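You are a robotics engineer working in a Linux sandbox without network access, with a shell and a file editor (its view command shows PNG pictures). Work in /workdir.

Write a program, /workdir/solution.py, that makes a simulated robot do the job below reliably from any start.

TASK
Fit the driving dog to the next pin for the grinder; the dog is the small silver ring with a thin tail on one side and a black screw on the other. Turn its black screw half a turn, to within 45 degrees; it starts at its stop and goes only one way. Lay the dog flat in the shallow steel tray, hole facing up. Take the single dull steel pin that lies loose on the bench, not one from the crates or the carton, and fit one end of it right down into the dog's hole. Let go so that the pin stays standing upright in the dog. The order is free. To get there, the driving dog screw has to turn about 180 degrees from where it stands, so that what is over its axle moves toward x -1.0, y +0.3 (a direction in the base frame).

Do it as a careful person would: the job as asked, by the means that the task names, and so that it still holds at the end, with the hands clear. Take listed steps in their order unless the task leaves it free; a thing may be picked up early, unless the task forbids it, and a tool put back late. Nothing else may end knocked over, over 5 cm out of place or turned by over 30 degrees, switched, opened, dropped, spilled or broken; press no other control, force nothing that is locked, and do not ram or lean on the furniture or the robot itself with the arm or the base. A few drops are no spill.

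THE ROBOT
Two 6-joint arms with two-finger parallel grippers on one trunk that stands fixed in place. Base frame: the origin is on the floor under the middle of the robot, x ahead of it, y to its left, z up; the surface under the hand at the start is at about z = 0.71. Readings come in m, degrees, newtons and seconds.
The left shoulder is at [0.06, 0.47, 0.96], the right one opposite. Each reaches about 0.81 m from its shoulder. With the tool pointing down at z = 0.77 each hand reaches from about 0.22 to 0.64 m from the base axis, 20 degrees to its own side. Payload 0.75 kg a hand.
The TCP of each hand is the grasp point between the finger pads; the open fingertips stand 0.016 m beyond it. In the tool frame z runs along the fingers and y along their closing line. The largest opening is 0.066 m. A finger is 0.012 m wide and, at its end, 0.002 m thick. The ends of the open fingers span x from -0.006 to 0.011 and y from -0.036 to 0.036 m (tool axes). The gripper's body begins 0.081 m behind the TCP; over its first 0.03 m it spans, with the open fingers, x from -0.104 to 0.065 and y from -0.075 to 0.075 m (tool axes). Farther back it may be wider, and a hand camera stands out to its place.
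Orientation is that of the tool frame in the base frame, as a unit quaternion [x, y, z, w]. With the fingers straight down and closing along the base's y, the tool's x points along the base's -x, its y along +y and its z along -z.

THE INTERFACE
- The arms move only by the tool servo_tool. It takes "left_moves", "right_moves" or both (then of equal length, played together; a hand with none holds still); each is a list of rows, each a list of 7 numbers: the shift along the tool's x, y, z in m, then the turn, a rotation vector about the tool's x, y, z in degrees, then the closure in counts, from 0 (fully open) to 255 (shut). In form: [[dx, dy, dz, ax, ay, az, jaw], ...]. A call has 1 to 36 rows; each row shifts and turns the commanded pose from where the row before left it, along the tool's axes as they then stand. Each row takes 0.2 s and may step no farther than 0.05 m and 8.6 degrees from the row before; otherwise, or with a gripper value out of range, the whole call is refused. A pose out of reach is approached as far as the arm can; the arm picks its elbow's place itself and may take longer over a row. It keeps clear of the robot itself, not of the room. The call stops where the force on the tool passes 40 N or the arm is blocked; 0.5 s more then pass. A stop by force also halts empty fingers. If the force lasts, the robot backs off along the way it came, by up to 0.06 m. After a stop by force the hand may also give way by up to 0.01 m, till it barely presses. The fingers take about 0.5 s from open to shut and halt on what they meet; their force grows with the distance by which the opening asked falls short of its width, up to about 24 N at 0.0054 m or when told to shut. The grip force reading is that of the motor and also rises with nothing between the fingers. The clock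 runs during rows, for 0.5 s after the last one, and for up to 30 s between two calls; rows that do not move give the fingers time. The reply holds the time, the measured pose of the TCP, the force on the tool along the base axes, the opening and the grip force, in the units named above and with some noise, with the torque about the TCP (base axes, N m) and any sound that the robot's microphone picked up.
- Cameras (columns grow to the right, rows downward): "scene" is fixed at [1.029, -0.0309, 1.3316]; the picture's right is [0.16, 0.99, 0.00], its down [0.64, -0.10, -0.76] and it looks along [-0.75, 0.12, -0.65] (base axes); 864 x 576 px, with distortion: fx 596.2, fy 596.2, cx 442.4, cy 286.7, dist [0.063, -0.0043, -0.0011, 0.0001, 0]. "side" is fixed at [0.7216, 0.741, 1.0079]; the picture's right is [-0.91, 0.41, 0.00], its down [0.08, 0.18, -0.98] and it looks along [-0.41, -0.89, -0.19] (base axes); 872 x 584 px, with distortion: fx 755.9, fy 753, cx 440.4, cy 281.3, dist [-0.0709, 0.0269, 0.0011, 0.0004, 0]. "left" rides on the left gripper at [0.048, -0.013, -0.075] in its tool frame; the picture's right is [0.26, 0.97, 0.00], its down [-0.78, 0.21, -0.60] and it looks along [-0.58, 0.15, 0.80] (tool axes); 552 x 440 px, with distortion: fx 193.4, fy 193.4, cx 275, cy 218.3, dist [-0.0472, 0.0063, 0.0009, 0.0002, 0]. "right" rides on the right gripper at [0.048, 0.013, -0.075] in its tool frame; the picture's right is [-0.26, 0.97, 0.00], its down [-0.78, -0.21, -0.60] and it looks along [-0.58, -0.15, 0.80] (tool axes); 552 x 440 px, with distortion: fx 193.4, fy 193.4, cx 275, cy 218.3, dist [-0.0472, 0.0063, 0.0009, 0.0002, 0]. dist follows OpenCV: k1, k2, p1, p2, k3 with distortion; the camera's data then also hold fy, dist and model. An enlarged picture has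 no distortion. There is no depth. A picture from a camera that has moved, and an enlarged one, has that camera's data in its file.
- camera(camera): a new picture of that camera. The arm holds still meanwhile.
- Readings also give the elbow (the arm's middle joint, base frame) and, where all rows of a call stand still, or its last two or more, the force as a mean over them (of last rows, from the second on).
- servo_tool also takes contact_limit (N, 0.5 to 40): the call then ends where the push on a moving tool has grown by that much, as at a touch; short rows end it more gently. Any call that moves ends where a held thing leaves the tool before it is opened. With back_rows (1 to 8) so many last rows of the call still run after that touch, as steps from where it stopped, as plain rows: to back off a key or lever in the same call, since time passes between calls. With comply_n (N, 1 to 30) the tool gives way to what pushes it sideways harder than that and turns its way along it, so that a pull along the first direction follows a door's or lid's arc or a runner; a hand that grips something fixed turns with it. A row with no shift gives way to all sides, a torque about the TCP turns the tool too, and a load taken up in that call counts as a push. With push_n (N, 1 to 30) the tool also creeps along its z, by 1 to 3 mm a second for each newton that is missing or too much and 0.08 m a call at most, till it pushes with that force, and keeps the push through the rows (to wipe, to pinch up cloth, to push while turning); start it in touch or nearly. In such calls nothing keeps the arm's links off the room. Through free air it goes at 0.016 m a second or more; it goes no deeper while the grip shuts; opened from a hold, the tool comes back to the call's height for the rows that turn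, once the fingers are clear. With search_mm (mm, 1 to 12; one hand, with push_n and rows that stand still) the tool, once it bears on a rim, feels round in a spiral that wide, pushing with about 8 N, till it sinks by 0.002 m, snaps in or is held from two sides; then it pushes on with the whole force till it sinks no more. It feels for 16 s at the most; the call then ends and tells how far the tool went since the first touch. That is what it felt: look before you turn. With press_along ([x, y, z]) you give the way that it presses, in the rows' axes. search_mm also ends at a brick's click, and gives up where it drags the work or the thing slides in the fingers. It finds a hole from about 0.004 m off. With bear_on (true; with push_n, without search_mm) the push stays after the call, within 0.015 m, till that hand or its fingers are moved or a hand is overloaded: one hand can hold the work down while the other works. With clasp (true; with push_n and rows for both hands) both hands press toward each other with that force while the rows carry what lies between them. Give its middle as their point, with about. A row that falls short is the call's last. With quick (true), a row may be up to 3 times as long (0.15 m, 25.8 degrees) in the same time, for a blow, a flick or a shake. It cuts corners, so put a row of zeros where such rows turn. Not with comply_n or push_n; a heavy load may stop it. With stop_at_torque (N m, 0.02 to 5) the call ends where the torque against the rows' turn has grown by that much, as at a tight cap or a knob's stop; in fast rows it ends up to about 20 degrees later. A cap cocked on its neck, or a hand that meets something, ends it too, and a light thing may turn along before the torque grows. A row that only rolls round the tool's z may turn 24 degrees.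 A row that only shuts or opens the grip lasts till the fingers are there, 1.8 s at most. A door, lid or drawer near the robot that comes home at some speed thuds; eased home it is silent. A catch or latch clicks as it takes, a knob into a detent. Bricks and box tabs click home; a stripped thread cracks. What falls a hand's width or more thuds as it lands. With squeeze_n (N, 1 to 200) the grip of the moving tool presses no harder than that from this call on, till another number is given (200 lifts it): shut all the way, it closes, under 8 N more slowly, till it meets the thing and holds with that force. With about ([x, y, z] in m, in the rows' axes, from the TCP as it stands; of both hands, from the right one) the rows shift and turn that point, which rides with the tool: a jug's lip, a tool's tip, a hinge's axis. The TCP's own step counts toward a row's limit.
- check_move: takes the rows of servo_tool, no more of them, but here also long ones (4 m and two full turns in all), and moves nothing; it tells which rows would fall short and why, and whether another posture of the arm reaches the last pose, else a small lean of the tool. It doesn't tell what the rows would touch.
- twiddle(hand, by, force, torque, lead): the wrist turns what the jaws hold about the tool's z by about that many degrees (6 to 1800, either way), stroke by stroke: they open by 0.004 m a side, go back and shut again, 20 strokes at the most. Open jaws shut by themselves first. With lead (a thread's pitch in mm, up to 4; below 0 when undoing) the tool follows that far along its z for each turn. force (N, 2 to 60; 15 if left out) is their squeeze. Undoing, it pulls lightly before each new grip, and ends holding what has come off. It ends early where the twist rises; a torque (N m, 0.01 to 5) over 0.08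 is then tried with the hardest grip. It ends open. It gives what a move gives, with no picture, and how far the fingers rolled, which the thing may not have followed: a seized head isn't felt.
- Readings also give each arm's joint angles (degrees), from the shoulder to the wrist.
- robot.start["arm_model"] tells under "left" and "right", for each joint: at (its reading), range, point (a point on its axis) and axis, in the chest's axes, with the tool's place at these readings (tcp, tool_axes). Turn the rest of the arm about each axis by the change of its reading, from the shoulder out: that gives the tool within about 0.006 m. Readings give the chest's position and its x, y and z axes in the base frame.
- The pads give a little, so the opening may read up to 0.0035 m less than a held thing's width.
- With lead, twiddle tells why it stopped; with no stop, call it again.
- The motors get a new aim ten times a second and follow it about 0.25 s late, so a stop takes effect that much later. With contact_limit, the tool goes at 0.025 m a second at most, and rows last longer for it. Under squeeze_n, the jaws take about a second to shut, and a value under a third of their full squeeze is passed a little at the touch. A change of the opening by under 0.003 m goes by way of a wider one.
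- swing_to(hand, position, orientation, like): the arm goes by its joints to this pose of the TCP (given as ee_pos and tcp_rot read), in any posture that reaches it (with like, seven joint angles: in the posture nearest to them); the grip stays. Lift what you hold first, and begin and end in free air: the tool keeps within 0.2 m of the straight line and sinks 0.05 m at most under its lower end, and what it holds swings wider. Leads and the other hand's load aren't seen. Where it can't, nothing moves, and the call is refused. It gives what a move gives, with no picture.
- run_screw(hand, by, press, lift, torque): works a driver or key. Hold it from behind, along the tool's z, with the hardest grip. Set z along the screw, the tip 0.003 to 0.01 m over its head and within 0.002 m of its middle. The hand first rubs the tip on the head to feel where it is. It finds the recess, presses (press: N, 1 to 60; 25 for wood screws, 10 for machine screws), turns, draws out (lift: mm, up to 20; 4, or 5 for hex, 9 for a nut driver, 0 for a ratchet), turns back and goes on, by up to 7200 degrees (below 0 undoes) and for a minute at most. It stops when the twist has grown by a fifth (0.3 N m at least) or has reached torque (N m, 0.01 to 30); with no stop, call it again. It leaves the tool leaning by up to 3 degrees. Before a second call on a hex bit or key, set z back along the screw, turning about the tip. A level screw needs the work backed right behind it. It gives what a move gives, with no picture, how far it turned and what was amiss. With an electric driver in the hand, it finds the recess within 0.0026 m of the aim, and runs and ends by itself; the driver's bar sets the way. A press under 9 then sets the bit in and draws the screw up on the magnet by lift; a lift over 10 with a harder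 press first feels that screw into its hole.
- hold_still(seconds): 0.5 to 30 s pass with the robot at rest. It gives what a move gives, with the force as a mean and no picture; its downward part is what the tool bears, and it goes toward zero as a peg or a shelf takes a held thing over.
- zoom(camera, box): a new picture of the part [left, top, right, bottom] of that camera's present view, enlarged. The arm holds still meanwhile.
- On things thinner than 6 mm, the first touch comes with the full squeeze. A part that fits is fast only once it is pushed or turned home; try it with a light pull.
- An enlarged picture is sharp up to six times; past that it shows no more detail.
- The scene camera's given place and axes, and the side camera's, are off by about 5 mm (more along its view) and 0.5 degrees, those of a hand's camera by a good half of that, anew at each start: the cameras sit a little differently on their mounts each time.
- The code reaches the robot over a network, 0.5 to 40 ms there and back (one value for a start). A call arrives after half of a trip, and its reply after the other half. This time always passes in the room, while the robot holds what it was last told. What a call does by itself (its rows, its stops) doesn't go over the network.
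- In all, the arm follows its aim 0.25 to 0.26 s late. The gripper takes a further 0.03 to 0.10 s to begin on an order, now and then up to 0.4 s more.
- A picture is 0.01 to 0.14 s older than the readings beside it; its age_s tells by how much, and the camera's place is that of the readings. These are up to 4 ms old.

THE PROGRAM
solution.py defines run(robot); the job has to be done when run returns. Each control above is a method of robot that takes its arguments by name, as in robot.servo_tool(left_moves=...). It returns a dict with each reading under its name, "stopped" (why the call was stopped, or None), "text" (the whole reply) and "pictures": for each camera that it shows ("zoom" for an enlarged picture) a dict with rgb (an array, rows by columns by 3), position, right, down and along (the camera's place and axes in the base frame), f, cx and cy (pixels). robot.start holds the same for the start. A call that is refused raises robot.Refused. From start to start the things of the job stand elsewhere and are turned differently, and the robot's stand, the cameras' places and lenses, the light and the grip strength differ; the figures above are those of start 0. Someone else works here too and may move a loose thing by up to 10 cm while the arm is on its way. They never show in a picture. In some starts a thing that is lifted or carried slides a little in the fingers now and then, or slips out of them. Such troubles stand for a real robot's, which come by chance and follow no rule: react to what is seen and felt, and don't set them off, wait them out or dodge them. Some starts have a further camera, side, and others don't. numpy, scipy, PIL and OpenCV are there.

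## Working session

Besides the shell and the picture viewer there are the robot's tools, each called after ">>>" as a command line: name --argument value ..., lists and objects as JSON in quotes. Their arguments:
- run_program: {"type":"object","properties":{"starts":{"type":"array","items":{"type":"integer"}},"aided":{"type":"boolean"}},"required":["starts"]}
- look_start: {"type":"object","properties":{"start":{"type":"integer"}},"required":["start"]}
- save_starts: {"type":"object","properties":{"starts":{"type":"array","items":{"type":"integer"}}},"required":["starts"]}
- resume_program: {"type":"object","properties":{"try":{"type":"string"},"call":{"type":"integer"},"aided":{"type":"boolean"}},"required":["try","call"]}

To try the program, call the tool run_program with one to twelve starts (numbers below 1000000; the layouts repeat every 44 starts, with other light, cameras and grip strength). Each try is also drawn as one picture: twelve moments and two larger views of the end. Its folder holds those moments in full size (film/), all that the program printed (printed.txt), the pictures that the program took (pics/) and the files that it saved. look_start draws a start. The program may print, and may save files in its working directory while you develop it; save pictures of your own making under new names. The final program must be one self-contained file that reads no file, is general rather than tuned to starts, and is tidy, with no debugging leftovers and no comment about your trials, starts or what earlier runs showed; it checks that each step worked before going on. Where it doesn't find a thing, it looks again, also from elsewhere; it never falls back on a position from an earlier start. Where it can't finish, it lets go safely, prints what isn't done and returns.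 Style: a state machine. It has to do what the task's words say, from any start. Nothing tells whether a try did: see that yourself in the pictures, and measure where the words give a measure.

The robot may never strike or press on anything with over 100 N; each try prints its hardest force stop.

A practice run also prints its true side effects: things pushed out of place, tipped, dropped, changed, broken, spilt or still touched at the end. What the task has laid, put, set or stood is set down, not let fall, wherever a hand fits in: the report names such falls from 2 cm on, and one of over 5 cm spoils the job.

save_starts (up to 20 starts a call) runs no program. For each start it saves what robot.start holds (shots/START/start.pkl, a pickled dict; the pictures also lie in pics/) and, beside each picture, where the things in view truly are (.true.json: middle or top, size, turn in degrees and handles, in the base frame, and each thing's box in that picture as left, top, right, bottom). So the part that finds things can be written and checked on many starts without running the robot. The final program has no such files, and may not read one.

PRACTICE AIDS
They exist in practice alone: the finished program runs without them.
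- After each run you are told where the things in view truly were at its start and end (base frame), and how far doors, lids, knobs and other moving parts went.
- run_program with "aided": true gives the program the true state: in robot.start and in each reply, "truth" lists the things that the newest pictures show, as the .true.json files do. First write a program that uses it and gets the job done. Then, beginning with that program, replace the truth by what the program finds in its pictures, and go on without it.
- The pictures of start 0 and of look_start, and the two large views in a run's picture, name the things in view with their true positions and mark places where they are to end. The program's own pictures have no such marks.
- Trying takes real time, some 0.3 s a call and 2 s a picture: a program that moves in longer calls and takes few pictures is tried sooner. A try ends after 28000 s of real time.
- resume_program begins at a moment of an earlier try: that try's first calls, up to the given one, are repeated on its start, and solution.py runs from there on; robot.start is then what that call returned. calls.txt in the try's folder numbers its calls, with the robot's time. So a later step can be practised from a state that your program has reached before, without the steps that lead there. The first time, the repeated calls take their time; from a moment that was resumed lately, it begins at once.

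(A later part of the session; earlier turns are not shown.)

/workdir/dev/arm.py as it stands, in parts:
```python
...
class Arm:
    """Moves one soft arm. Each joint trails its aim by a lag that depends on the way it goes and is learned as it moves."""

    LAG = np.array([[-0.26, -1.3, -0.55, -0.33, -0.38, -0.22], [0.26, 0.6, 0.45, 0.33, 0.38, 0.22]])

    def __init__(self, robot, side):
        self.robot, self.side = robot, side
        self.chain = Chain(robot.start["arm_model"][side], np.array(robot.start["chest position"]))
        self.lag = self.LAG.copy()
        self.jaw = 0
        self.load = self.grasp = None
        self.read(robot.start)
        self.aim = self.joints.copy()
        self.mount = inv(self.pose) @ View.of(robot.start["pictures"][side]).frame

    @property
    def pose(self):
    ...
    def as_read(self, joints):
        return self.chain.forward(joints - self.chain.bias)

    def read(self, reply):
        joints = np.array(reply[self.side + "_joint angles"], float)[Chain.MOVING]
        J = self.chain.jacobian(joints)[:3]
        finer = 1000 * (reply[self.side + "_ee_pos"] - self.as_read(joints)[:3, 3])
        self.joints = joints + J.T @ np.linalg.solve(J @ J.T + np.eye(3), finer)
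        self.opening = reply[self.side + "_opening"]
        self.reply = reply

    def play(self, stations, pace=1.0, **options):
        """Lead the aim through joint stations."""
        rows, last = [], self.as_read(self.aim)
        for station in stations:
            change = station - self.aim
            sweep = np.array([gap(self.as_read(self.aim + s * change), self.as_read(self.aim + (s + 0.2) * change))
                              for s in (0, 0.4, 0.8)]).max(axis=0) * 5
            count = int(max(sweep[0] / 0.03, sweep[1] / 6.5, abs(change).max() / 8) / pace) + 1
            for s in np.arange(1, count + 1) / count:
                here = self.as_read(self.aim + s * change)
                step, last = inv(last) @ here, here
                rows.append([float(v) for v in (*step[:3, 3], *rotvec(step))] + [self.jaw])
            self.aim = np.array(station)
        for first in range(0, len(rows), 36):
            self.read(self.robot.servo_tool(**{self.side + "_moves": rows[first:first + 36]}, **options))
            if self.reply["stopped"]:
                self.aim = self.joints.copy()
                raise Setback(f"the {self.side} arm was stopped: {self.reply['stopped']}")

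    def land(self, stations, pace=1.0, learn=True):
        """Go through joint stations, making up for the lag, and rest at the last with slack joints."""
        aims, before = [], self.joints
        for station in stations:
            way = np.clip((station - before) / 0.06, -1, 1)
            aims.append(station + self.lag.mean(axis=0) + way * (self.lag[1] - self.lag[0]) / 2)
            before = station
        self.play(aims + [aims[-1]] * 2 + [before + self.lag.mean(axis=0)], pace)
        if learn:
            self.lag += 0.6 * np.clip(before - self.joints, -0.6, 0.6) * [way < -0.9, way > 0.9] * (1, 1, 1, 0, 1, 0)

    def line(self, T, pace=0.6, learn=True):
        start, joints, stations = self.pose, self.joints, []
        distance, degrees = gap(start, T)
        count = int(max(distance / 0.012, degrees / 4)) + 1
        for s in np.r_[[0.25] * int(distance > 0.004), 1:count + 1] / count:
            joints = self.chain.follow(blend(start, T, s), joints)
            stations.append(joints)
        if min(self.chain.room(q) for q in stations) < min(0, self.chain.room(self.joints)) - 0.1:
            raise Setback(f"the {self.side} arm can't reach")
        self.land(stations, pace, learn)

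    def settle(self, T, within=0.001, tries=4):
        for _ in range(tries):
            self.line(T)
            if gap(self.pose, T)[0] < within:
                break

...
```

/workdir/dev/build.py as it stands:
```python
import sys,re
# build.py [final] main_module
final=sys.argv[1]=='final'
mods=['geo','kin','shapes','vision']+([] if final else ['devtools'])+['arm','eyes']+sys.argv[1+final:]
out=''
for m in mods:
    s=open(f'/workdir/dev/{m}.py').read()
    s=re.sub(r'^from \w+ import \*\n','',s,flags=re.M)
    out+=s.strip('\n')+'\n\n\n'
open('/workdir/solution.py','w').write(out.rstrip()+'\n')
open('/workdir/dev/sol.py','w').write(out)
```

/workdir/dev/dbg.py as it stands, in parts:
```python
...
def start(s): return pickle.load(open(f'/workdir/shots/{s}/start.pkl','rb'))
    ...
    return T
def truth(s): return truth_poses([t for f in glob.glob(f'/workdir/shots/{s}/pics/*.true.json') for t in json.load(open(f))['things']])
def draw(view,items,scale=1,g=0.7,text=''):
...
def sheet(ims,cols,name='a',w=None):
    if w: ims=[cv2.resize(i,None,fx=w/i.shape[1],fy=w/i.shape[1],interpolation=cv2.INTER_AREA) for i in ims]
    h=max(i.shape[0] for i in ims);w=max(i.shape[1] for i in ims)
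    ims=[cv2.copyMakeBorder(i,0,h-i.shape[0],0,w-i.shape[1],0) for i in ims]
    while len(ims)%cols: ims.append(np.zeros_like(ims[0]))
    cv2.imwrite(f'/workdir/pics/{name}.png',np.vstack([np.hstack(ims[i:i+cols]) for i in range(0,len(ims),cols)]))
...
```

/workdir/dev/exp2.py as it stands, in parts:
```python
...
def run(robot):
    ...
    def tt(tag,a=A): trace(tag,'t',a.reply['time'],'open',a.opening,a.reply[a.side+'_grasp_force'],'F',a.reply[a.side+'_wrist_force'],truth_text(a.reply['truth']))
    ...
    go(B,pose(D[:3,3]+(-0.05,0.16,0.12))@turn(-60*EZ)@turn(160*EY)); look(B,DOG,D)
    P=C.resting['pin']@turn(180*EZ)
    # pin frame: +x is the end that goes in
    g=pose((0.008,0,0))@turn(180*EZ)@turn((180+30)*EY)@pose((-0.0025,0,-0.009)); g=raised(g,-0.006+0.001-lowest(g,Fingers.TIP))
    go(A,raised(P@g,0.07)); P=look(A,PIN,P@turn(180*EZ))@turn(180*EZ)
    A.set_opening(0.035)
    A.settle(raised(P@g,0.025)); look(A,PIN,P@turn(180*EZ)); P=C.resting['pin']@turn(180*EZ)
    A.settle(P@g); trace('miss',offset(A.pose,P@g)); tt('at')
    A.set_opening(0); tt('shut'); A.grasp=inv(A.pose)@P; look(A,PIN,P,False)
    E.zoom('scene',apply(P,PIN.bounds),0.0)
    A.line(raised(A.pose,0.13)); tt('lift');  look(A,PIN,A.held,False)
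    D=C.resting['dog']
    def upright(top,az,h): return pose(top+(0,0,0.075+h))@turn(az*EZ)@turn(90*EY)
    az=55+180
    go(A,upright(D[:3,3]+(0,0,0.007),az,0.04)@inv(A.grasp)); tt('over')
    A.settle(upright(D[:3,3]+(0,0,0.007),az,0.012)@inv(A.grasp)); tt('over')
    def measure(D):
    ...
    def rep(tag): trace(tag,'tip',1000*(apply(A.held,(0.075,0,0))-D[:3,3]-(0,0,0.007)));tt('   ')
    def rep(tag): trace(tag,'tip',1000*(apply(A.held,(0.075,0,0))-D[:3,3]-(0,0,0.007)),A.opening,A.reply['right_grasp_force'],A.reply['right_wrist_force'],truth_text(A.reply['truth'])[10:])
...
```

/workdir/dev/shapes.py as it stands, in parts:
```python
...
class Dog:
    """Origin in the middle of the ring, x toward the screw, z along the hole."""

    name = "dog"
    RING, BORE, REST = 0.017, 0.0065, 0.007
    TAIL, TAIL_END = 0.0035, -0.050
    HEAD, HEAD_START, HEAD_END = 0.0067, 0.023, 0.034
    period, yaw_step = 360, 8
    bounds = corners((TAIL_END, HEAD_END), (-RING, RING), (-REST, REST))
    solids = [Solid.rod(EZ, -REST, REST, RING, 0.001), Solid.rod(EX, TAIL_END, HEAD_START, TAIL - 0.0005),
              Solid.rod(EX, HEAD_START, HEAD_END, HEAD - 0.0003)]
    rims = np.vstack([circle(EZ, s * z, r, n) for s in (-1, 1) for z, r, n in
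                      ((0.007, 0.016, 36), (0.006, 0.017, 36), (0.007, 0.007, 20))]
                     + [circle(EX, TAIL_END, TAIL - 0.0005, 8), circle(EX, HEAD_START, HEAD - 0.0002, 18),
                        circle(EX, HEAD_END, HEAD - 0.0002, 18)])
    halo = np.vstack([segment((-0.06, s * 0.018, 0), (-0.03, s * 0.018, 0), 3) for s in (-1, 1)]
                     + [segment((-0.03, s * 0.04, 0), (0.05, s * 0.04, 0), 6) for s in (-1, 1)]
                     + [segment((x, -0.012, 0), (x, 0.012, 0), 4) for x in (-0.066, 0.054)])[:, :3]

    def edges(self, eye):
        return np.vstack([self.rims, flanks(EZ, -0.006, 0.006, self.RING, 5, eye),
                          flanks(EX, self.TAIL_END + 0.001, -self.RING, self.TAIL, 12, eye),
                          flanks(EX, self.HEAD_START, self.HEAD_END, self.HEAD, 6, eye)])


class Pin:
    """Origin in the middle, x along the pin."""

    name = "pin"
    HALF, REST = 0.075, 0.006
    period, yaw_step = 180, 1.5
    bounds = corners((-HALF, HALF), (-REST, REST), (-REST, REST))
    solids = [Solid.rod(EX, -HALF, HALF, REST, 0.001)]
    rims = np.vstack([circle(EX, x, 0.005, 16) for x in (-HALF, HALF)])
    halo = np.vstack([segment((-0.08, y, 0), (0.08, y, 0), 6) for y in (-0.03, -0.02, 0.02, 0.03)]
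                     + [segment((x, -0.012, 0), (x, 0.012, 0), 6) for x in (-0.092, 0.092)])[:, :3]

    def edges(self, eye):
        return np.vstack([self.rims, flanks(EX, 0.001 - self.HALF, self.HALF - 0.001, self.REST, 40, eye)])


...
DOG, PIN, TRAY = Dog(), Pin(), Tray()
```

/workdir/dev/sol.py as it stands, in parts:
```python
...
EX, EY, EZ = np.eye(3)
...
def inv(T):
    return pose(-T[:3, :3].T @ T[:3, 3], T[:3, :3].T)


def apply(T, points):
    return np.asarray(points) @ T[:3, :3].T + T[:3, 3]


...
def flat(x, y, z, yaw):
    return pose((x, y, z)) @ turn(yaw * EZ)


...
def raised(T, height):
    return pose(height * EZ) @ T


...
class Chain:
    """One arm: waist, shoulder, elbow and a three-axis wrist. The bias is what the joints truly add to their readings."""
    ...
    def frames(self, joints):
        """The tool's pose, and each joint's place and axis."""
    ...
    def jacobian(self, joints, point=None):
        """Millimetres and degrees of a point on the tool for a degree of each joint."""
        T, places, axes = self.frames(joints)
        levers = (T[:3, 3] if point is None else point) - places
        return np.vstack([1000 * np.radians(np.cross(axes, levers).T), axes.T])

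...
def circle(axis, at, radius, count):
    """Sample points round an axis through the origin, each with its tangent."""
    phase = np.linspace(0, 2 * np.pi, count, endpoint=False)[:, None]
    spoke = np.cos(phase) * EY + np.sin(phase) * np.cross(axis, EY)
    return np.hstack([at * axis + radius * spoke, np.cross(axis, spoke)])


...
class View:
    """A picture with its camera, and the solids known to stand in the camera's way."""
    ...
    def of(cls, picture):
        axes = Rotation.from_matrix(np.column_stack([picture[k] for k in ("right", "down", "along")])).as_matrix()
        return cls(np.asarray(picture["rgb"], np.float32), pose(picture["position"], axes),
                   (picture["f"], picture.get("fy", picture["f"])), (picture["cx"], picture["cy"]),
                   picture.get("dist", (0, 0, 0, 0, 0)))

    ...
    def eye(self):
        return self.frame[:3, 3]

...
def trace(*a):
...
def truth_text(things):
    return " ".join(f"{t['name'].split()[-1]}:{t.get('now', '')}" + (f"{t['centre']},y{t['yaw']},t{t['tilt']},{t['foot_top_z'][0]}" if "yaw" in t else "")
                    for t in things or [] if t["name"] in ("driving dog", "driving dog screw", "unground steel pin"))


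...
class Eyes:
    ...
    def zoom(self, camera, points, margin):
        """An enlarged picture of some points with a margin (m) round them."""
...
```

>>> run_program --starts '[7,0,28]' --aided true

```text
start 7: the program ran to its end; ended at 297 s after 118 calls; force stops 0; side effects: none; picture: runs/022_start7/film.png
truly, at the start (base frame, m): driving dog screw middle [0.418, 0.019, 0.717], turned to 0.0 degrees (shut 0.0, open 450.0); driving dog middle [0.386, -0.013, 0.717], turned 45.0 degrees; steel tray top [0.596, 0.0, 0.713], turned -107.0 degrees; unground steel pin middle [0.382, -0.183, 0.716], turned 44.0 degrees; driving dog bore top [0.398, -0.001, 0.71], turned 25.0 degrees; steel tray middle [0.596, 0.0, 0.722], turned -107.0 degrees; tool drawer middle [0.415, -0.1, 0.607], slid to 0.0 (shut 0.0, open 0.3)
truly, at the end (base frame, m): driving dog screw middle [0.418, 0.019, 0.717], turned to 0.0 degrees (shut 0.0, open 450.0); driving dog middle [0.386, -0.013, 0.717], turned 45.0 degrees; steel tray top [0.596, 0.0, 0.713], turned -107.0 degrees; unground steel pin middle [0.382, -0.183, 0.716], turned 44.0 degrees; driving dog bore top [0.398, -0.001, 0.71], turned 25.0 degrees; red reject bin middle [0.63, -0.39, 0.772], turned -90.0 degrees; supplies drawer middle [0.415, 0.4, 0.607], slid to 0.0 (shut 0.0, open 0.3); grey pin crate middle [0.668, 0.739, 0.858], turned 97.0 degrees
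truly, parts that move: driving dog screw turns from 0 (shut) to 450 (open) degrees: 0 at the start, 0 to 0 on the way, 0 at the end; tool drawer slides from 0 (shut) to 300 (open) mm: 0 at the start, 0 to 0 on the way, 0 at the end; supplies drawer slides from 0 (shut) to 300 (open) mm: 0 at the start, 0 to 0 on the way, 0 at the end; pin carton plain flap turns from 0 (shut) to 140 (open) degrees: 99 at the start, 99 to 99 on the way, 99 at the end; pin carton outer short flap turns from 0 (shut) to 140 (open) degrees: 170 at the start, 170 to 170 on the way, 170 at the end; comparator arm turns from 0 (shut) to 100 (open) degrees: 100 at the start, 100 to 100 on the way, 100 at the end; degreaser spray bottle trigger turns from 0 (shut) to 20 (open) degrees: -0 at the start, -0 to -0 on the way, -0 at the end

start 0: the program ran to its end; ended at 299 s after 118 calls; force stops 0; side effects: none; picture: runs/022_start0/film.png
truly, at the start (base frame, m): driving dog screw middle [0.35, 0.061, 0.717], turned to 0.0 degrees (shut 0.0, open 450.0); driving dog middle [0.337, 0.018, 0.717], turned 73.0 degrees; steel tray top [0.58, 0.113, 0.713], turned -35.0 degrees; unground steel pin middle [0.289, -0.187, 0.716], turned -151.0 degrees; driving dog bore top [0.342, 0.034, 0.71], turned 53.0 degrees; steel tray middle [0.58, 0.113, 0.722], turned -35.0 degrees; rubber stamp middle [0.75, -0.07, 0.749], turned 90.0 degrees; index card middle [0.74, -0.21, 0.711], turned -90.0 degrees; red reject bin middle [0.63, -0.44, 0.772], turned -90.0 degrees
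truly, at the end (base frame, m): driving dog screw middle [0.35, 0.061, 0.717], turned to 0.0 degrees (shut 0.0, open 450.0); driving dog middle [0.337, 0.018, 0.717], turned 73.0 degrees; steel tray top [0.58, 0.113, 0.713], turned -35.0 degrees; unground steel pin middle [0.289, -0.187, 0.716], turned -151.0 degrees; driving dog bore top [0.342, 0.034, 0.71], turned 53.0 degrees; red reject bin middle [0.63, -0.44, 0.772], turned -90.0 degrees; grey pin crate middle [0.668, 0.689, 0.858], turned 97.0 degrees; ground steel pin middle [0.673, 0.697, 0.832], turned 7.0 degrees; ground steel pin middle [0.671, 0.709, 0.832], turned 7.0 degrees; ground steel pin middle [0.668, 0.721, 0.832], turned -173.0 degrees; ground steel pin middle [0.668, 0.734, 0.832], turned -173.0 degrees
truly, parts that move: driving dog screw turns from 0 (shut) to 450 (open) degrees: 0 at the start, 0 to 0 on the way, 0 at the end; pin carton plain flap turns from 0 (shut) to 140 (open) degrees: 99 at the start, 99 to 99 on the way, 99 at the end; pin carton outer short flap turns from 0 (shut) to 140 (open) degrees: 170 at the start, 170 to 170 on the way, 170 at the end; comparator plunger slides from 0 (shut) to 5 (open) mm: -0 at the start, -0 to -0 on the way, -0 at the end; comparator arm turns from 0 (shut) to 100 (open) degrees: 100 at the start, 100 to 100 on the way, 100 at the end; degreaser spray bottle trigger turns from 0 (shut) to 20 (open) degrees: -0 at the start, -0 to -0 on the way, -0 at the end

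start 28: the program ran to its end; ended at 296 s after 118 calls; force stops 0; side effects: none; picture: runs/022_start28/film.png
truly, at the start (base frame, m): driving dog screw middle [0.358, 0.059, 0.717], turned to 0.0 degrees (shut 0.0, open 450.0); driving dog middle [0.369, 0.015, 0.717], turned 104.0 degrees; steel tray top [0.549, -0.011, 0.713], turned -112.0 degrees; unground steel pin middle [0.328, -0.134, 0.716], turned 39.0 degrees; driving dog bore top [0.365, 0.031, 0.71], turned 84.0 degrees; steel tray middle [0.549, -0.011, 0.722], turned -112.0 degrees; red reject bin middle [0.58, -0.39, 0.772], turned -90.0 degrees; comparator plunger middle [0.811, 0.18, 0.879], slid to -0.0 (shut 0.0, open 0.005); index card middle [0.69, -0.16, 0.711], turned -90.0 degrees; rubber stamp middle [0.7, -0.02, 0.749], turned 90.0 degrees; comparator arm middle [0.87, 0.18, 0.867], turned to 100.0 degrees (shut 0.0, open 100.0)
truly, at the end (base frame, m): driving dog screw middle [0.358, 0.059, 0.717], turned to 0.0 degrees (shut 0.0, open 450.0); driving dog middle [0.369, 0.015, 0.717], turned 104.0 degrees; steel tray top [0.549, -0.011, 0.713], turned -112.0 degrees; unground steel pin middle [0.328, -0.134, 0.716], turned 39.0 degrees; driving dog bore top [0.365, 0.031, 0.71], turned 84.0 degrees; red reject bin middle [0.58, -0.39, 0.772], turned -90.0 degrees; ground steel pin middle [0.627, 0.704, 0.822], turned -173.0 degrees; grey pin crate middle [0.618, 0.739, 0.858], turned 97.0 degrees; comparator plunger middle [0.811, 0.18, 0.879], slid to -0.0 (shut 0.0, open 0.005)
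truly, parts that move: driving dog screw turns from 0 (shut) to 450 (open) degrees: 0 at the start, 0 to 0 on the way, 0 at the end; comparator plunger slides from 0 (shut) to 5 (open) mm: -0 at the start, -0 to -0 on the way, -0 at the end; comparator arm turns from 0 (shut) to 100 (open) degrees: 100 at the start, 100 to 100 on the way, 100 at the end; pin carton outer short flap turns from 0 (shut) to 140 (open) degrees: 170 at the start, 170 to 170 on the way, 170 at the end; pin carton taped flap turns from 0 (shut) to 140 (open) degrees: 136 at the start, 136 to 136 on the way, 136 at the end; degreaser spray bottle trigger turns from 0 (shut) to 20 (open) degrees: -0 at the start, -0 to -0 on the way, -0 at the end
```

```bash
cd /workdir/dev; cat > t8.py <<'EOF'
from dbg import *
for s in (7,0,28):
  L=pickle.load(open(f'/workdir/runs/022_start{s}/log.pkl','rb'));S=start(s)
  for side in ('left','right'):
    c=Chain(S['arm_model'][side],np.array(S['chest position']));X=[];Y=[];sg=[]
    for sd,q,k,e in L:
        if sd!=side: continue
        T,pl,ax=c.frames(q)
        X.append([-np.cross(ax,p-pl)[:,2] for p in (pl[2],pl[4],apply(T,(-0.01,0,-0.1)))]);Y.append(e);sg.append(k)
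    X=np.array(X);Y=np.array(Y);sg=np.array(sg);out=f'{s} {side:5}'
    for j in range(6):
        lever=X[:,2,j] if j!=1 else (X[:,0,j]+X[:,2,j]*1.5)/2.5
        M=np.c_[-sg,np.ones(len(sg)),lever+1e-9];co=np.linalg.lstsq(M,Y[:,j],rcond=1e-2)[0]
        out+=f' |{co} {(Y[:,j]-M@co).std():.2f}'
    print(out)
EOF
python3 t8.py
```

```text
7 left  |[ 0.12 -0.1  -0.  ] 0.13 |[1.16 0.13 3.59] 0.19 |[ 0.35 -0.46  3.32] 0.23 |[0.19 0.06 2.86] 0.21 |[ 0.3  -0.09  0.69] 0.22 |[ 0.07 -0.25 -0.  ] 0.32
7 right |[ 0.12 -0.12 -0.  ] 0.15 |[1.02 0.08 3.86] 0.18 |[ 0.3  -0.15  1.31] 0.20 |[ 0.11 -0.02  4.92] 0.20 |[0.24 0.01 0.8 ] 0.12 |[ 0.1  -0.05 -0.  ] 0.32
0 left  |[ 0.14 -0.11 -0.  ] 0.12 |[1.12 0.59 2.28] 0.18 |[ 0.33 -1.52  6.74] 0.26 |[0.19 0.15 3.67] 0.26 |[ 0.31 -0.16 -2.04] 0.20 |[ 0.04 -0.35 -0.  ] 0.38
0 right |[ 0.18 -0.1  -0.  ] 0.14 |[1.25 0.3  3.6 ] 0.19 |[ 0.24 -0.05  0.95] 0.30 |[0.07 0.   5.16] 0.18 |[ 0.28 -0.01 -0.36] 0.19 |[ 0.1  -0.05 -0.  ] 0.25
28 left  |[ 0.14 -0.12 -0.  ] 0.10 |[1.12 0.29 3.23] 0.16 |[ 0.32 -0.64  3.57] 0.22 |[0.21 0.09 3.97] 0.22 |[ 0.18 -0.07  1.  ] 0.20 |[ 0.03 -0.24 -0.  ] 0.30
28 right |[ 0.15 -0.1  -0.  ] 0.10 |[1.1  0.09 4.2 ] 0.16 |[0.36 0.11 0.31] 0.16 |[ 0.1  -0.02  3.73] 0.21 |[0.19 0.01 1.2 ] 0.11 |[ 0.12 -0.15 -0.  ] 0.27
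```

```bash
cd /workdir/dev; python3 - <<'EOF'
s=open('arm.py').read()
s=s.replace('''    """Moves one soft arm. Each joint trails its aim by a lag that depends on the way it goes and is learned as it moves."""

    LAG = np.array([[-0.26, -1.3, -0.55, -0.33, -0.38, -0.22], [0.26, 0.6, 0.45, 0.33, 0.38, 0.22]])
''','''    """Moves one soft arm. A joint sags under weight, slides when its aim leads by enough, and only creeps short of that."""

    LEAD = np.array([0.15, 1.1, 0.33, 0.15, 0.25, 0.08])
    CREEP = np.array([7, 45, 10, 15, 12, 60])
''')
s=s.replace("        self.lag = self.LAG.copy()\n","        self.trim = np.array([0.08, 0, 0, 0, 0, 0.05])\n")
s=s.replace('''        self.aim = self.joints.copy()
        self.mount = inv(self.pose) @ View.of(robot.start["pictures"][side]).frame
''','''        self.mount = inv(self.pose) @ View.of(robot.start["pictures"][side]).frame
        self.anchor()
''')
s=s.replace('''    def play(self''','''    def slack(self, joints):
        """The aim at which the motors just carry the arm and its load at these joints."""
        T, places, axes = self.chain.frames(joints)
        elbow, hand, tip = (-np.cross(axes, p - places)[:, 2] for p in (places[2], apply(T, (-0.01, 0, -0.1)), T[:3, 3]))
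        sag = elbow * (0, 1.7, 0, 0, 0, 0) + hand * (0, 2.5, 0.8, 4, 0.8, 0)
        return joints + self.trim - sag - tip * (0, 0.3, 0.25, 1, 0.6, 0) * (self.load.WEIGHT if self.load else 0)

    def anchor(self):
        """Rows only add to the commanded pose, so give it a known value."""
        self.aim = self.slack(self.joints)
        T = self.as_read(self.aim)
        self.read(self.robot.swing_to(hand=self.side, position=T[:3, 3].tolist(),
                                      orientation=Rotation.from_matrix(T[:3, :3]).as_quat().tolist()))

    def play(self''')
a=s.index("    def land(");b=s.index("    def line(")
s=s[:a]+'''    def land(self, stations, pace=1.0, learn=True):
        """Go through joint stations, leading each joint by its friction, and rest at the last with slack joints."""
        aims, before = [], self.joints
        for station in stations:
            aims.append(self.slack(station) + self.LEAD * np.clip((station - before) / 0.08, -1, 1))
            before = station
        self.play(aims + [aims[-1]] * 2 + [self.slack(before)], pace)
        if learn:
            self.trim += np.clip(before - self.joints, -0.5, 0.5) * (0.1, 0.4, 0.2, 0.1, 0.15, 0.05)

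'''+s[b:]
open('arm.py','w').write(s)
s=open('shapes.py').read()
s=s.replace("RING, BORE, REST = 0.017, 0.0065, 0.007","RING, BORE, REST, WEIGHT = 0.017, 0.0065, 0.007, 0.9").replace("HALF, REST = 0.075, 0.006","HALF, REST, WEIGHT = 0.075, 0.006, 1.3")
open('shapes.py','w').write(s)
s=open('exp2.py').read()
s=s.replace("tt('shut');","tt('shut'); A.load=PIN;")
s=s[:s.index("    TAU=")]+'''    LOG=[]
    def tipof(): return apply(A.held,(0.075,0,0))
    def push(u,rows=1):
        q=A.joints.copy(); t=A.reply['time']; A.play([A.slack(A.joints)+u]*rows); LOG.append((q,u+A.trim,A.joints.copy(),A.reply['time']-t))
    def align(top):
        out=[]
        for k in range(25):
            tip=tipof(); J=A.chain.jacobian(A.joints,tip)[:3]
            e=1000*(top-tip); Pj=np.eye(3)[:2]-np.outer(J[:2,1]/J[2,1],EZ); e2=Pj@e
            out.append(np.linalg.norm(e2))
            if np.linalg.norm(e2)<0.2: break
            S=A.LEAD*(1,0,1,0,0.7,0)
            u=np.linalg.pinv(Pj@J*S/A.CREEP)@e2; dur=np.clip(abs(u).max(),0.7,2.5); u=u/dur; u/=max(1,abs(u).max())
            A.trim+=0.06*u*S
            push(u*S,int((dur-0.5)/0.2+0.5))
        trace('  al',np.array(out).round(1),A.trim)
    def seat(top):
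        out=[]
        for k in range(20):
            h=tipof()[2]-top[2]
            if h<-0.0135: break
            w=0.001*np.array([np.cos(2.4*k),np.sin(2.4*k),0])
            A.line(upright(top+w,az,h-0.003)@inv(A.grasp),learn=False)
            trace('     seat',1000*(tipof()-top),truth_text(A.reply['truth'])[-55:])
    for off in ((0,0),(0,0),(-0.0004,0.0004),(0.0004,0.0004),(0.0004,-0.0004),(-0.0004,-0.0004)):
        D=measure(D); top=D[:3,3]+(*off,0.007); trace('D',1000*D[:3,3],off)
        A.settle(upright(top+(0.0007,0.0007,0),az,0.004)@inv(A.grasp),0.0015)
        align(top)
        h=tipof()[2]-top[2]
        push(np.array([0,1.1+(1000*h+2)/10,0,0,0,0]),4); rep('plunge %.1f'%(1000*h))
        if tipof()[2]-top[2]<-0.0008: seat(top)
        E.zoom('left',apply(D,DOG.bounds),0.005)
        A.line(raised(A.pose,0.02));rep('up')
        A.settle(upright(top,az,0.014)@inv(A.grasp),0.002)
    _pickle.dump(LOG,open('log.pkl','wb'))
'''
open('exp2.py','w').write(s)
EOF
python3 build.py exp2
```

```text
(no output)
```

>>> run_program --starts '[7]' --aided true

```text
start 7: the program ran to its end; ended at 264 s after 173 calls; force stops 0; side effects: blank is still touched; picture: runs/023_start7/film.png
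truly, at the start (base frame, m): driving dog screw middle [0.418, 0.019, 0.717], turned to 0.0 degrees (shut 0.0, open 450.0); driving dog middle [0.386, -0.013, 0.717], turned 45.0 degrees; steel tray top [0.596, 0.0, 0.713], turned -107.0 degrees; unground steel pin middle [0.382, -0.183, 0.716], turned 44.0 degrees; driving dog bore top [0.398, -0.001, 0.71], turned 25.0 degrees; steel tray middle [0.596, 0.0, 0.722], turned -107.0 degrees; tool drawer middle [0.415, -0.1, 0.607], slid to 0.0 (shut 0.0, open 0.3)
truly, at the end (base frame, m): driving dog screw middle [0.42, 0.025, 0.717], turned to 0.0 degrees (shut 0.0, open 450.0); driving dog middle [0.392, -0.01, 0.717], turned 52.0 degrees; steel tray top [0.596, 0.0, 0.713], turned -107.0 degrees; unground steel pin middle [0.402, 0.002, 0.812], turned -82.0 degrees; driving dog bore top [0.402, 0.003, 0.71], turned 32.0 degrees; steel tray middle [0.596, 0.0, 0.722], turned -107.0 degrees; tool drawer middle [0.415, -0.1, 0.607], slid to 0.0 (shut 0.0, open 0.3); supplies drawer middle [0.415, 0.4, 0.607], slid to 0.0 (shut 0.0, open 0.3); rubber stamp middle [0.75, -0.02, 0.749], turned 90.0 degrees; index card middle [0.74, -0.16, 0.711], turned -90.0 degrees
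truly, parts that move: driving dog screw turns from 0 (shut) to 450 (open) degrees: 0 at the start, 0 to 0 on the way, 0 at the end; tool drawer slides from 0 (shut) to 300 (open) mm: 0 at the start, 0 to 0 on the way, 0 at the end; supplies drawer slides from 0 (shut) to 300 (open) mm: 0 at the start, 0 to 0 on the way, 0 at the end
```

```bash
cd /workdir; cat runs/023_start7/out.txt runs/023_start7/printed.txt | tail -n +27| grep -v '^  \[\|^    d ' | sed 's/screw:-*0.0//' | cut -c1-300
```

```text
over t 36.6 open 0.0112 32.8 F [2.4, 5.6, -3.1]  dog:[0.386, -0.013, 0.717],y45.0,t0,0.71 pin:[0.396, 0.0, 0.838],y-31.0,t90,0.763
over t 42.6 open 0.0112 32.6 F [-3.7, -3.7, -4.6]  dog:[0.386, -0.013, 0.717],y45.0,t0,0.71 pin:[0.395, -0.001, 0.81],y-15.0,t90,0.735
  fused [  3.44  -0.59 -11.21] lean [-0.45 -0.47] believed [-0.07 -0.19]
D [401.31  -2.04 716.84] (0, 0)
  al [0.3 1.  1.7 1.4 1.3 1.3 0.9 0.1] [ 0.01  0.2  -0.09 -0.01  0.04  0.02]
plunge 5.5 tip [-0.05  0.03 -1.47] 0.0112 32.8 [-1.4, -1.0, 4.3] dog:[0.386, -0.013, 0.717],y45.0,t0,0.71 pin:[0.398, -0.002, 0.797],y-64.0,t90,0.722
     seat [ 1.23 -0.35 -3.27] 5.0,t0,0.71 pin:[0.399, -0.002, 0.796],y-75.0,t91,0.721
     seat [ 0.44  1.84 -4.02] ],y45.0,t0,0.71 pin:[0.398, 0.0, 0.795],y-84.0,t91,0.72
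     seat [ 0.38  1.63 -4.13] 45.0,t0,0.71 pin:[0.398, -0.001, 0.795],y-81.0,t91,0.72
     seat [ 1.44  3.27 -3.5 ] y45.0,t0,0.71 pin:[0.399, 0.001, 0.795],y-89.0,t91,0.72
     seat [ 0.38  1.09 -5.16] 5.0,t0,0.71 pin:[0.398, -0.001, 0.794],y-79.0,t91,0.719
     seat [-0.   -0.25 -8.1 ] 5.0,t0,0.71 pin:[0.398, -0.002, 0.791],y-64.0,t90,0.716
     seat [ 1.37  1.26 -9.46] ,y45.0,t0,0.71 pin:[0.4, -0.001, 0.79],y-77.0,t91,0.715
     seat [  1.11  -0.17 -10.97] 6.0,t0,0.71 pin:[0.399, -0.002, 0.788],y-82.0,t91,0.713
     seat [  1.69   0.46 -13.8 ] ,y46.0,t0,0.71 pin:[0.4, -0.001, 0.785],y-75.0,t91,0.71
up tip [3.02 1.37 6.55] 0.0112 32.9 [5.2, 5.8, -5.8] dog:[0.389, -0.012, 0.717],y46.0,t0,0.71 pin:[0.401, 0.0, 0.806],y-83.0,t91,0.731
  fused [  1.91   0.8  -15.52] lean [0.04 0.24] believed [0.25 0.07]
D [403.62  -1.03 716.4 ] (0, 0)
  al [1.6 1.2 0.7 0. ] [ 0.03  0.24 -0.13 -0.03  0.03  0.03]
plunge 6.4 tip [-0.42 -0.72 -2.56] 0.0112 32.7 [-2.4, -4.3, 5.8] dog:[0.389, -0.012, 0.717],y46.0,t0,0.71 pin:[0.401, -0.001, 0.796],y-21.0,t90,0.721
     seat [ 0.89  0.12 -6.22] ,y46.0,t0,0.71 pin:[0.401, 0.0, 0.792],y-83.0,t90,0.717
     seat [ 0.23  0.01 -8.94] 17],y46.0,t0,0.71 pin:[0.4, 0.0, 0.79],y-91.0,t90,0.715
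     seat [  0.19  -0.58 -10.94] y46.0,t0,0.71 pin:[0.4, -0.001, 0.788],y-78.0,t90,0.713
     seat [  0.28   0.72 -13.55] ,y46.0,t0,0.71 pin:[0.4, 0.001, 0.785],y-100.0,t90,0.71
up tip [1.31 0.96 6.09] 0.0112 33.0 [5.1, 4.3, -6.7] dog:[0.389, -0.011, 0.717],y46.0,t0,0.71 pin:[0.401, 0.001, 0.805],y-113.0,t91,0.73
  fused [  0.41  -0.02 -14.71] lean [ 0.09 -0.05] believed [ 0.13 -0.14]
D [404.49  -0.42 716.66] (-0.0004, 0.0004)
  al [1.3 0.6 0.3 0.5 0.2] [ 0.02  0.25  0.01 -0.13 -0.06  0.07]
plunge 5.3 tip [-0.33 -0.57 -2.66] 0.0112 32.9 [-0.4, -2.2, 5.3] dog:[0.389, -0.011, 0.717],y46.0,t0,0.71 pin:[0.401, 0.0, 0.795],y-40.0,t90,0.72
     seat [ 0.45 -0.15 -6.22] ,y46.0,t0,0.71 pin:[0.401, 0.0, 0.792],y-63.0,t90,0.717
     seat [ -1.46  -0.12 -11.28] 47.0,t0,0.71 pin:[0.399, 0.001, 0.787],y-41.0,t90,0.712
     seat [ -0.01   0.85 -11.34] ,y47.0,t0,0.71 pin:[0.4, 0.001, 0.787],y-98.0,t91,0.712
     seat [  0.92   0.82 -13.08] y47.0,t0,0.71 pin:[0.401, 0.001, 0.785],y-84.0,t91,0.71
     seat [  0.42   1.13 -13.15] y47.0,t0,0.71 pin:[0.401, 0.002, 0.785],y-96.0,t91,0.71
     seat [  0.51   1.3  -13.15] y47.0,t0,0.71 pin:[0.401, 0.002, 0.785],y-96.0,t91,0.71
     seat [  0.89   2.36 -13.03] y47.0,t0,0.71 pin:[0.401, 0.003, 0.785],y-91.0,t91,0.71
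     seat [  0.08   1.72 -12.99] ],y47.0,t0,0.71 pin:[0.4, 0.002, 0.785],y-99.0,t91,0.71
     seat [  0.44   1.81 -12.91] y47.0,t0,0.71 pin:[0.401, 0.002, 0.785],y-93.0,t91,0.71
     seat [  0.52   1.73 -12.92] y47.0,t0,0.71 pin:[0.401, 0.002, 0.785],y-93.0,t91,0.71
     seat [  0.43   1.76 -12.92] y47.0,t0,0.71 pin:[0.401, 0.002, 0.785],y-98.0,t91,0.71
     seat [  0.6    1.79 -12.94] y47.0,t0,0.71 pin:[0.401, 0.002, 0.785],y-90.0,t91,0.71
     seat [  0.31   1.17 -12.9 ] ],y47.0,t0,0.71 pin:[0.4, 0.001, 0.785],y-96.0,t91,0.71
     seat [  0.86   1.56 -12.84] y47.0,t0,0.71 pin:[0.401, 0.002, 0.785],y-77.0,t90,0.71
     seat [  0.97   1.79 -12.85] y47.0,t0,0.71 pin:[0.401, 0.002, 0.785],y-72.0,t90,0.71
     seat [  1.01   1.78 -12.82] y47.0,t0,0.71 pin:[0.401, 0.002, 0.785],y-87.0,t91,0.71
     seat [  1.9    2.96 -13.05] y48.0,t0,0.71 pin:[0.402, 0.003, 0.785],y-78.0,t90,0.71
     seat [  0.74   2.24 -12.88] y48.0,t0,0.71 pin:[0.401, 0.002, 0.785],y-98.0,t91,0.71
     seat [  0.65   2.2  -13.  ] y48.0,t0,0.71 pin:[0.401, 0.002, 0.785],y-91.0,t91,0.71
     seat [  1.72   2.84 -13.14] y48.0,t0,0.71 pin:[0.402, 0.003, 0.785],y-62.0,t90,0.71
up tip [1.91 3.74 5.77] 0.0112 33.0 [2.7, 1.7, -5.9] dog:[0.391, -0.008, 0.717],y48.0,t0,0.71 pin:[0.403, 0.004, 0.804],y-62.0,t90,0.729
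  fused [  1.26   3.75 -11.17] lean [-0.35 -0.3 ] believed [ 0.12 -0.07]
D [405.73   3.48 717.59] (0.0004, 0.0004)
  al [1.2 0.6 0.7 0.8 0.6 0.5 0.3 0.1] [-0.03  0.19  0.06 -0.17 -0.07  0.1 ]
plunge 6.9 tip [-0.04 -0.1  -1.63] 0.0112 32.9 [-2.9, -2.0, 2.6] dog:[0.391, -0.008, 0.717],y48.0,t0,0.71 pin:[0.402, 0.005, 0.797],y43.0,t90,0.722
     seat [ 0.94 -0.23 -4.14] y48.0,t0,0.71 pin:[0.403, 0.004, 0.795],y-80.0,t90,0.72
     seat [ 1.53  1.58 -4.07] 48.0,t0,0.71 pin:[0.403, 0.005, 0.795],y-107.0,t91,0.72
     seat [ 1.42  1.38 -4.06] 48.0,t0,0.71 pin:[0.403, 0.005, 0.795],y-105.0,t91,0.72
     seat [ 1.48  1.39 -4.07] y48.0,t0,0.71 pin:[0.403, 0.005, 0.795],y-97.0,t91,0.72
     seat [ 1.26  1.01 -4.03] 48.0,t0,0.71 pin:[0.403, 0.005, 0.795],y-122.0,t91,0.72
     seat [ 0.9  -1.81 -6.8 ] 49.0,t0,0.71 pin:[0.403, 0.003, 0.792],y-50.0,t90,0.717
     seat [ -0.14  -0.4  -10.11] 49.0,t0,0.71 pin:[0.402, 0.004, 0.789],y-74.0,t90,0.714
     seat [  0.72  -0.4  -11.84] 50.0,t0,0.71 pin:[0.403, 0.004, 0.787],y-91.0,t90,0.712
     seat [  1.41   0.39 -13.74] y50.0,t0,0.71 pin:[0.404, 0.005, 0.785],y-92.0,t91,0.71
up tip [2.35 0.59 5.71] 0.0112 33.6 [2.2, 2.6, -3.9] dog:[0.392, -0.008, 0.717],y50.0,t0,0.71 pin:[0.404, 0.004, 0.805],y-103.0,t91,0.73
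  fused [  2.17  -1.12 -14.66] lean [-0.06  0.08] believed [-0.06  0.16]
D [407.3    3.87 717.51] (0.0004, -0.0004)
  al [0.5 1.  0. ] [-0.02  0.21  0.08 -0.11 -0.08  0.06]
plunge 5.8 tip [ 0.1  -0.59 -2.18] 0.0112 32.4 [-3.0, -1.5, 3.7] dog:[0.392, -0.008, 0.717],y50.0,t0,0.71 pin:[0.404, 0.004, 0.797],y-53.0,t90,0.722
     seat [ 1.07  0.67 -3.83] y50.0,t0,0.71 pin:[0.405, 0.004, 0.795],y-90.0,t91,0.72
     seat [ 1.2   1.67 -3.87] 50.0,t0,0.71 pin:[0.404, 0.005, 0.795],y-114.0,t91,0.72
     seat [ 1.18  1.6  -3.86] 50.0,t0,0.71 pin:[0.404, 0.005, 0.795],y-117.0,t91,0.72
     seat [ 1.44  2.8  -3.36] 50.0,t0,0.71 pin:[0.405, 0.006, 0.795],y-106.0,t91,0.72
     seat [ 0.85  2.23 -3.85] 50.0,t0,0.71 pin:[0.404, 0.006, 0.795],y-116.0,t91,0.72
     seat [ 0.75  2.16 -3.85] 50.0,t0,0.71 pin:[0.404, 0.005, 0.795],y-101.0,t91,0.72
     seat [-0.48  1.01 -5.96] 50.0,t0,0.71 pin:[0.403, 0.005, 0.793],y-86.0,t91,0.718
     seat [-0.84  0.06 -6.65] 50.0,t0,0.71 pin:[0.403, 0.004, 0.792],y-90.0,t91,0.717
     seat [ 0.33  1.34 -7.03] 50.0,t0,0.71 pin:[0.404, 0.005, 0.792],y-95.0,t91,0.717
     seat [ 0.37  1.72 -6.81] 1.0,t0,0.71 pin:[0.404, 0.005, 0.792],y-102.0,t91,0.717
     seat [ 0.4  -0.36 -8.95] y51.0,t0,0.71 pin:[0.404, 0.004, 0.79],y-95.0,t90,0.715
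     seat [ -0.63  -0.91 -12.62] 51.0,t0,0.71 pin:[0.403, 0.003, 0.786],y-59.0,t90,0.711
     seat [ -0.51  -0.27 -14.05] y52.0,t0,0.71 pin:[0.403, 0.004, 0.785],y-98.0,t91,0.71
up tip [-0.98 -2.18  5.12] 0.0112 32.9 [-4.4, -6.0, -2.9] dog:[0.392, -0.01, 0.717],y52.0,t0,0.71 pin:[0.403, 0.002, 0.803],y-66.0,t90,0.728
  fused [ -0.77  -1.51 -12.8 ] lean [-0.12  0.07] believed [-0.03  0.02]
D [406.53   2.32 718.58] (-0.0004, -0.0004)
  al [0.4 0.5 0.6 0.5 0.6 0.4 0.5 0.4 0.5 0.2 0.6 0.8 0.6 0.3 0.8 0.7 0.6 0.2] [-0.01  0.24  0.02 -0.03 -0.11  0.06]
plunge 6.3 tip [-1.07  0.19 -0.03] 0.0112 33.4 [-1.3, -1.0, 5.7] dog:[0.392, -0.01, 0.717],y52.0,t0,0.71 pin:[0.403, 0.003, 0.799],y-27.0,t90,0.724
up tip [-0.95  0.16 19.62] 0.0112 33.1 [3.0, 3.5, -5.4] dog:[0.392, -0.01, 0.717],y52.0,t0,0.71 pin:[0.402, 0.003, 0.818],y-33.0,t90,0.743
```

```bash
cd /workdir/dev; cat > t9.py <<'EOF'
from dbg import *
ims=[]
for s in range(44):
    th={}
    for f in glob.glob(f'/workdir/shots/{s}/pics/*.true.json'):
        for t in json.load(open(f))['things']:
            if 'centre' in t and 'size' in t: th[t['name']+str(t['centre'])]=t
    if s==0: print([ (t['name'],t['size'],t.get('foot_top_z')) for t in th.values()][:14])
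    im=np.full((200,260,3),255,np.uint8);P=lambda p:np.round(np.c_[130-p[:,1]*200,195-p[:,0]*200]).astype(np.int32)
    for t in th.values():
        if 'yaw' not in t or t['centre'][2]<0.7: continue
        T=flat(*t['centre'],t['yaw']);a,b=t['size'][0]/2,t['size'][1]/2
        col={'driving dog':(0,160,0),'unground steel pin':(255,0,0),'steel tray':(0,0,0),'red reject bin':(0,0,255)}.get(t['name'],(160,160,160))
        cv2.polylines(im,[P(apply(T,[(-a,-b,0),(a,-b,0),(a,b,0),(-a,b,0)]))],True,col,1,cv2.LINE_AA)
        if t['name']=='driving dog': cv2.circle(im,tuple(P(apply(T,[(a,0,0)]))[0]),3,(0,0,0),-1)
    S=start(s)
    for y in (-.47,.47): cv2.circle(im,tuple(P(np.array([[.06,y]]))[0]),4,(0,0,0),-1); cv2.circle(im,tuple(P(np.array([[.06,y]]))[0]),118,(220,200,200),1)
    for sd in ('left','right'): cv2.drawMarker(im,tuple(P(np.array([S[sd+'_ee_pos']]))[0]),(200,0,200),0,5)
    cv2.putText(im,f"{s} {np.round(S['pictures']['scene']['position'],2)}",(60,196),0,.35,(0,0,0));cv2.rectangle(im,(0,0),(259,199),0)
    ims.append(im)
sheet(ims,6)
EOF
python3 t9.py
```

```text
[('driving dog', [0.067, 0.034, 0.014], [0.71, 0.724]), ('unground steel pin', [0.15, 0.012, 0.012], [0.71, 0.722]), ('steel tray', [0.2, 0.13, 0.025], [0.71, 0.735]), ('rubber stamp', [0.062, 0.032, 0.078], [0.71, 0.788]), ('index card', [0.127, 0.076, 0.002], [0.71, 0.712]), ('red reject bin', [0.15, 0.235, 0.125], [0.71, 0.835])]
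```

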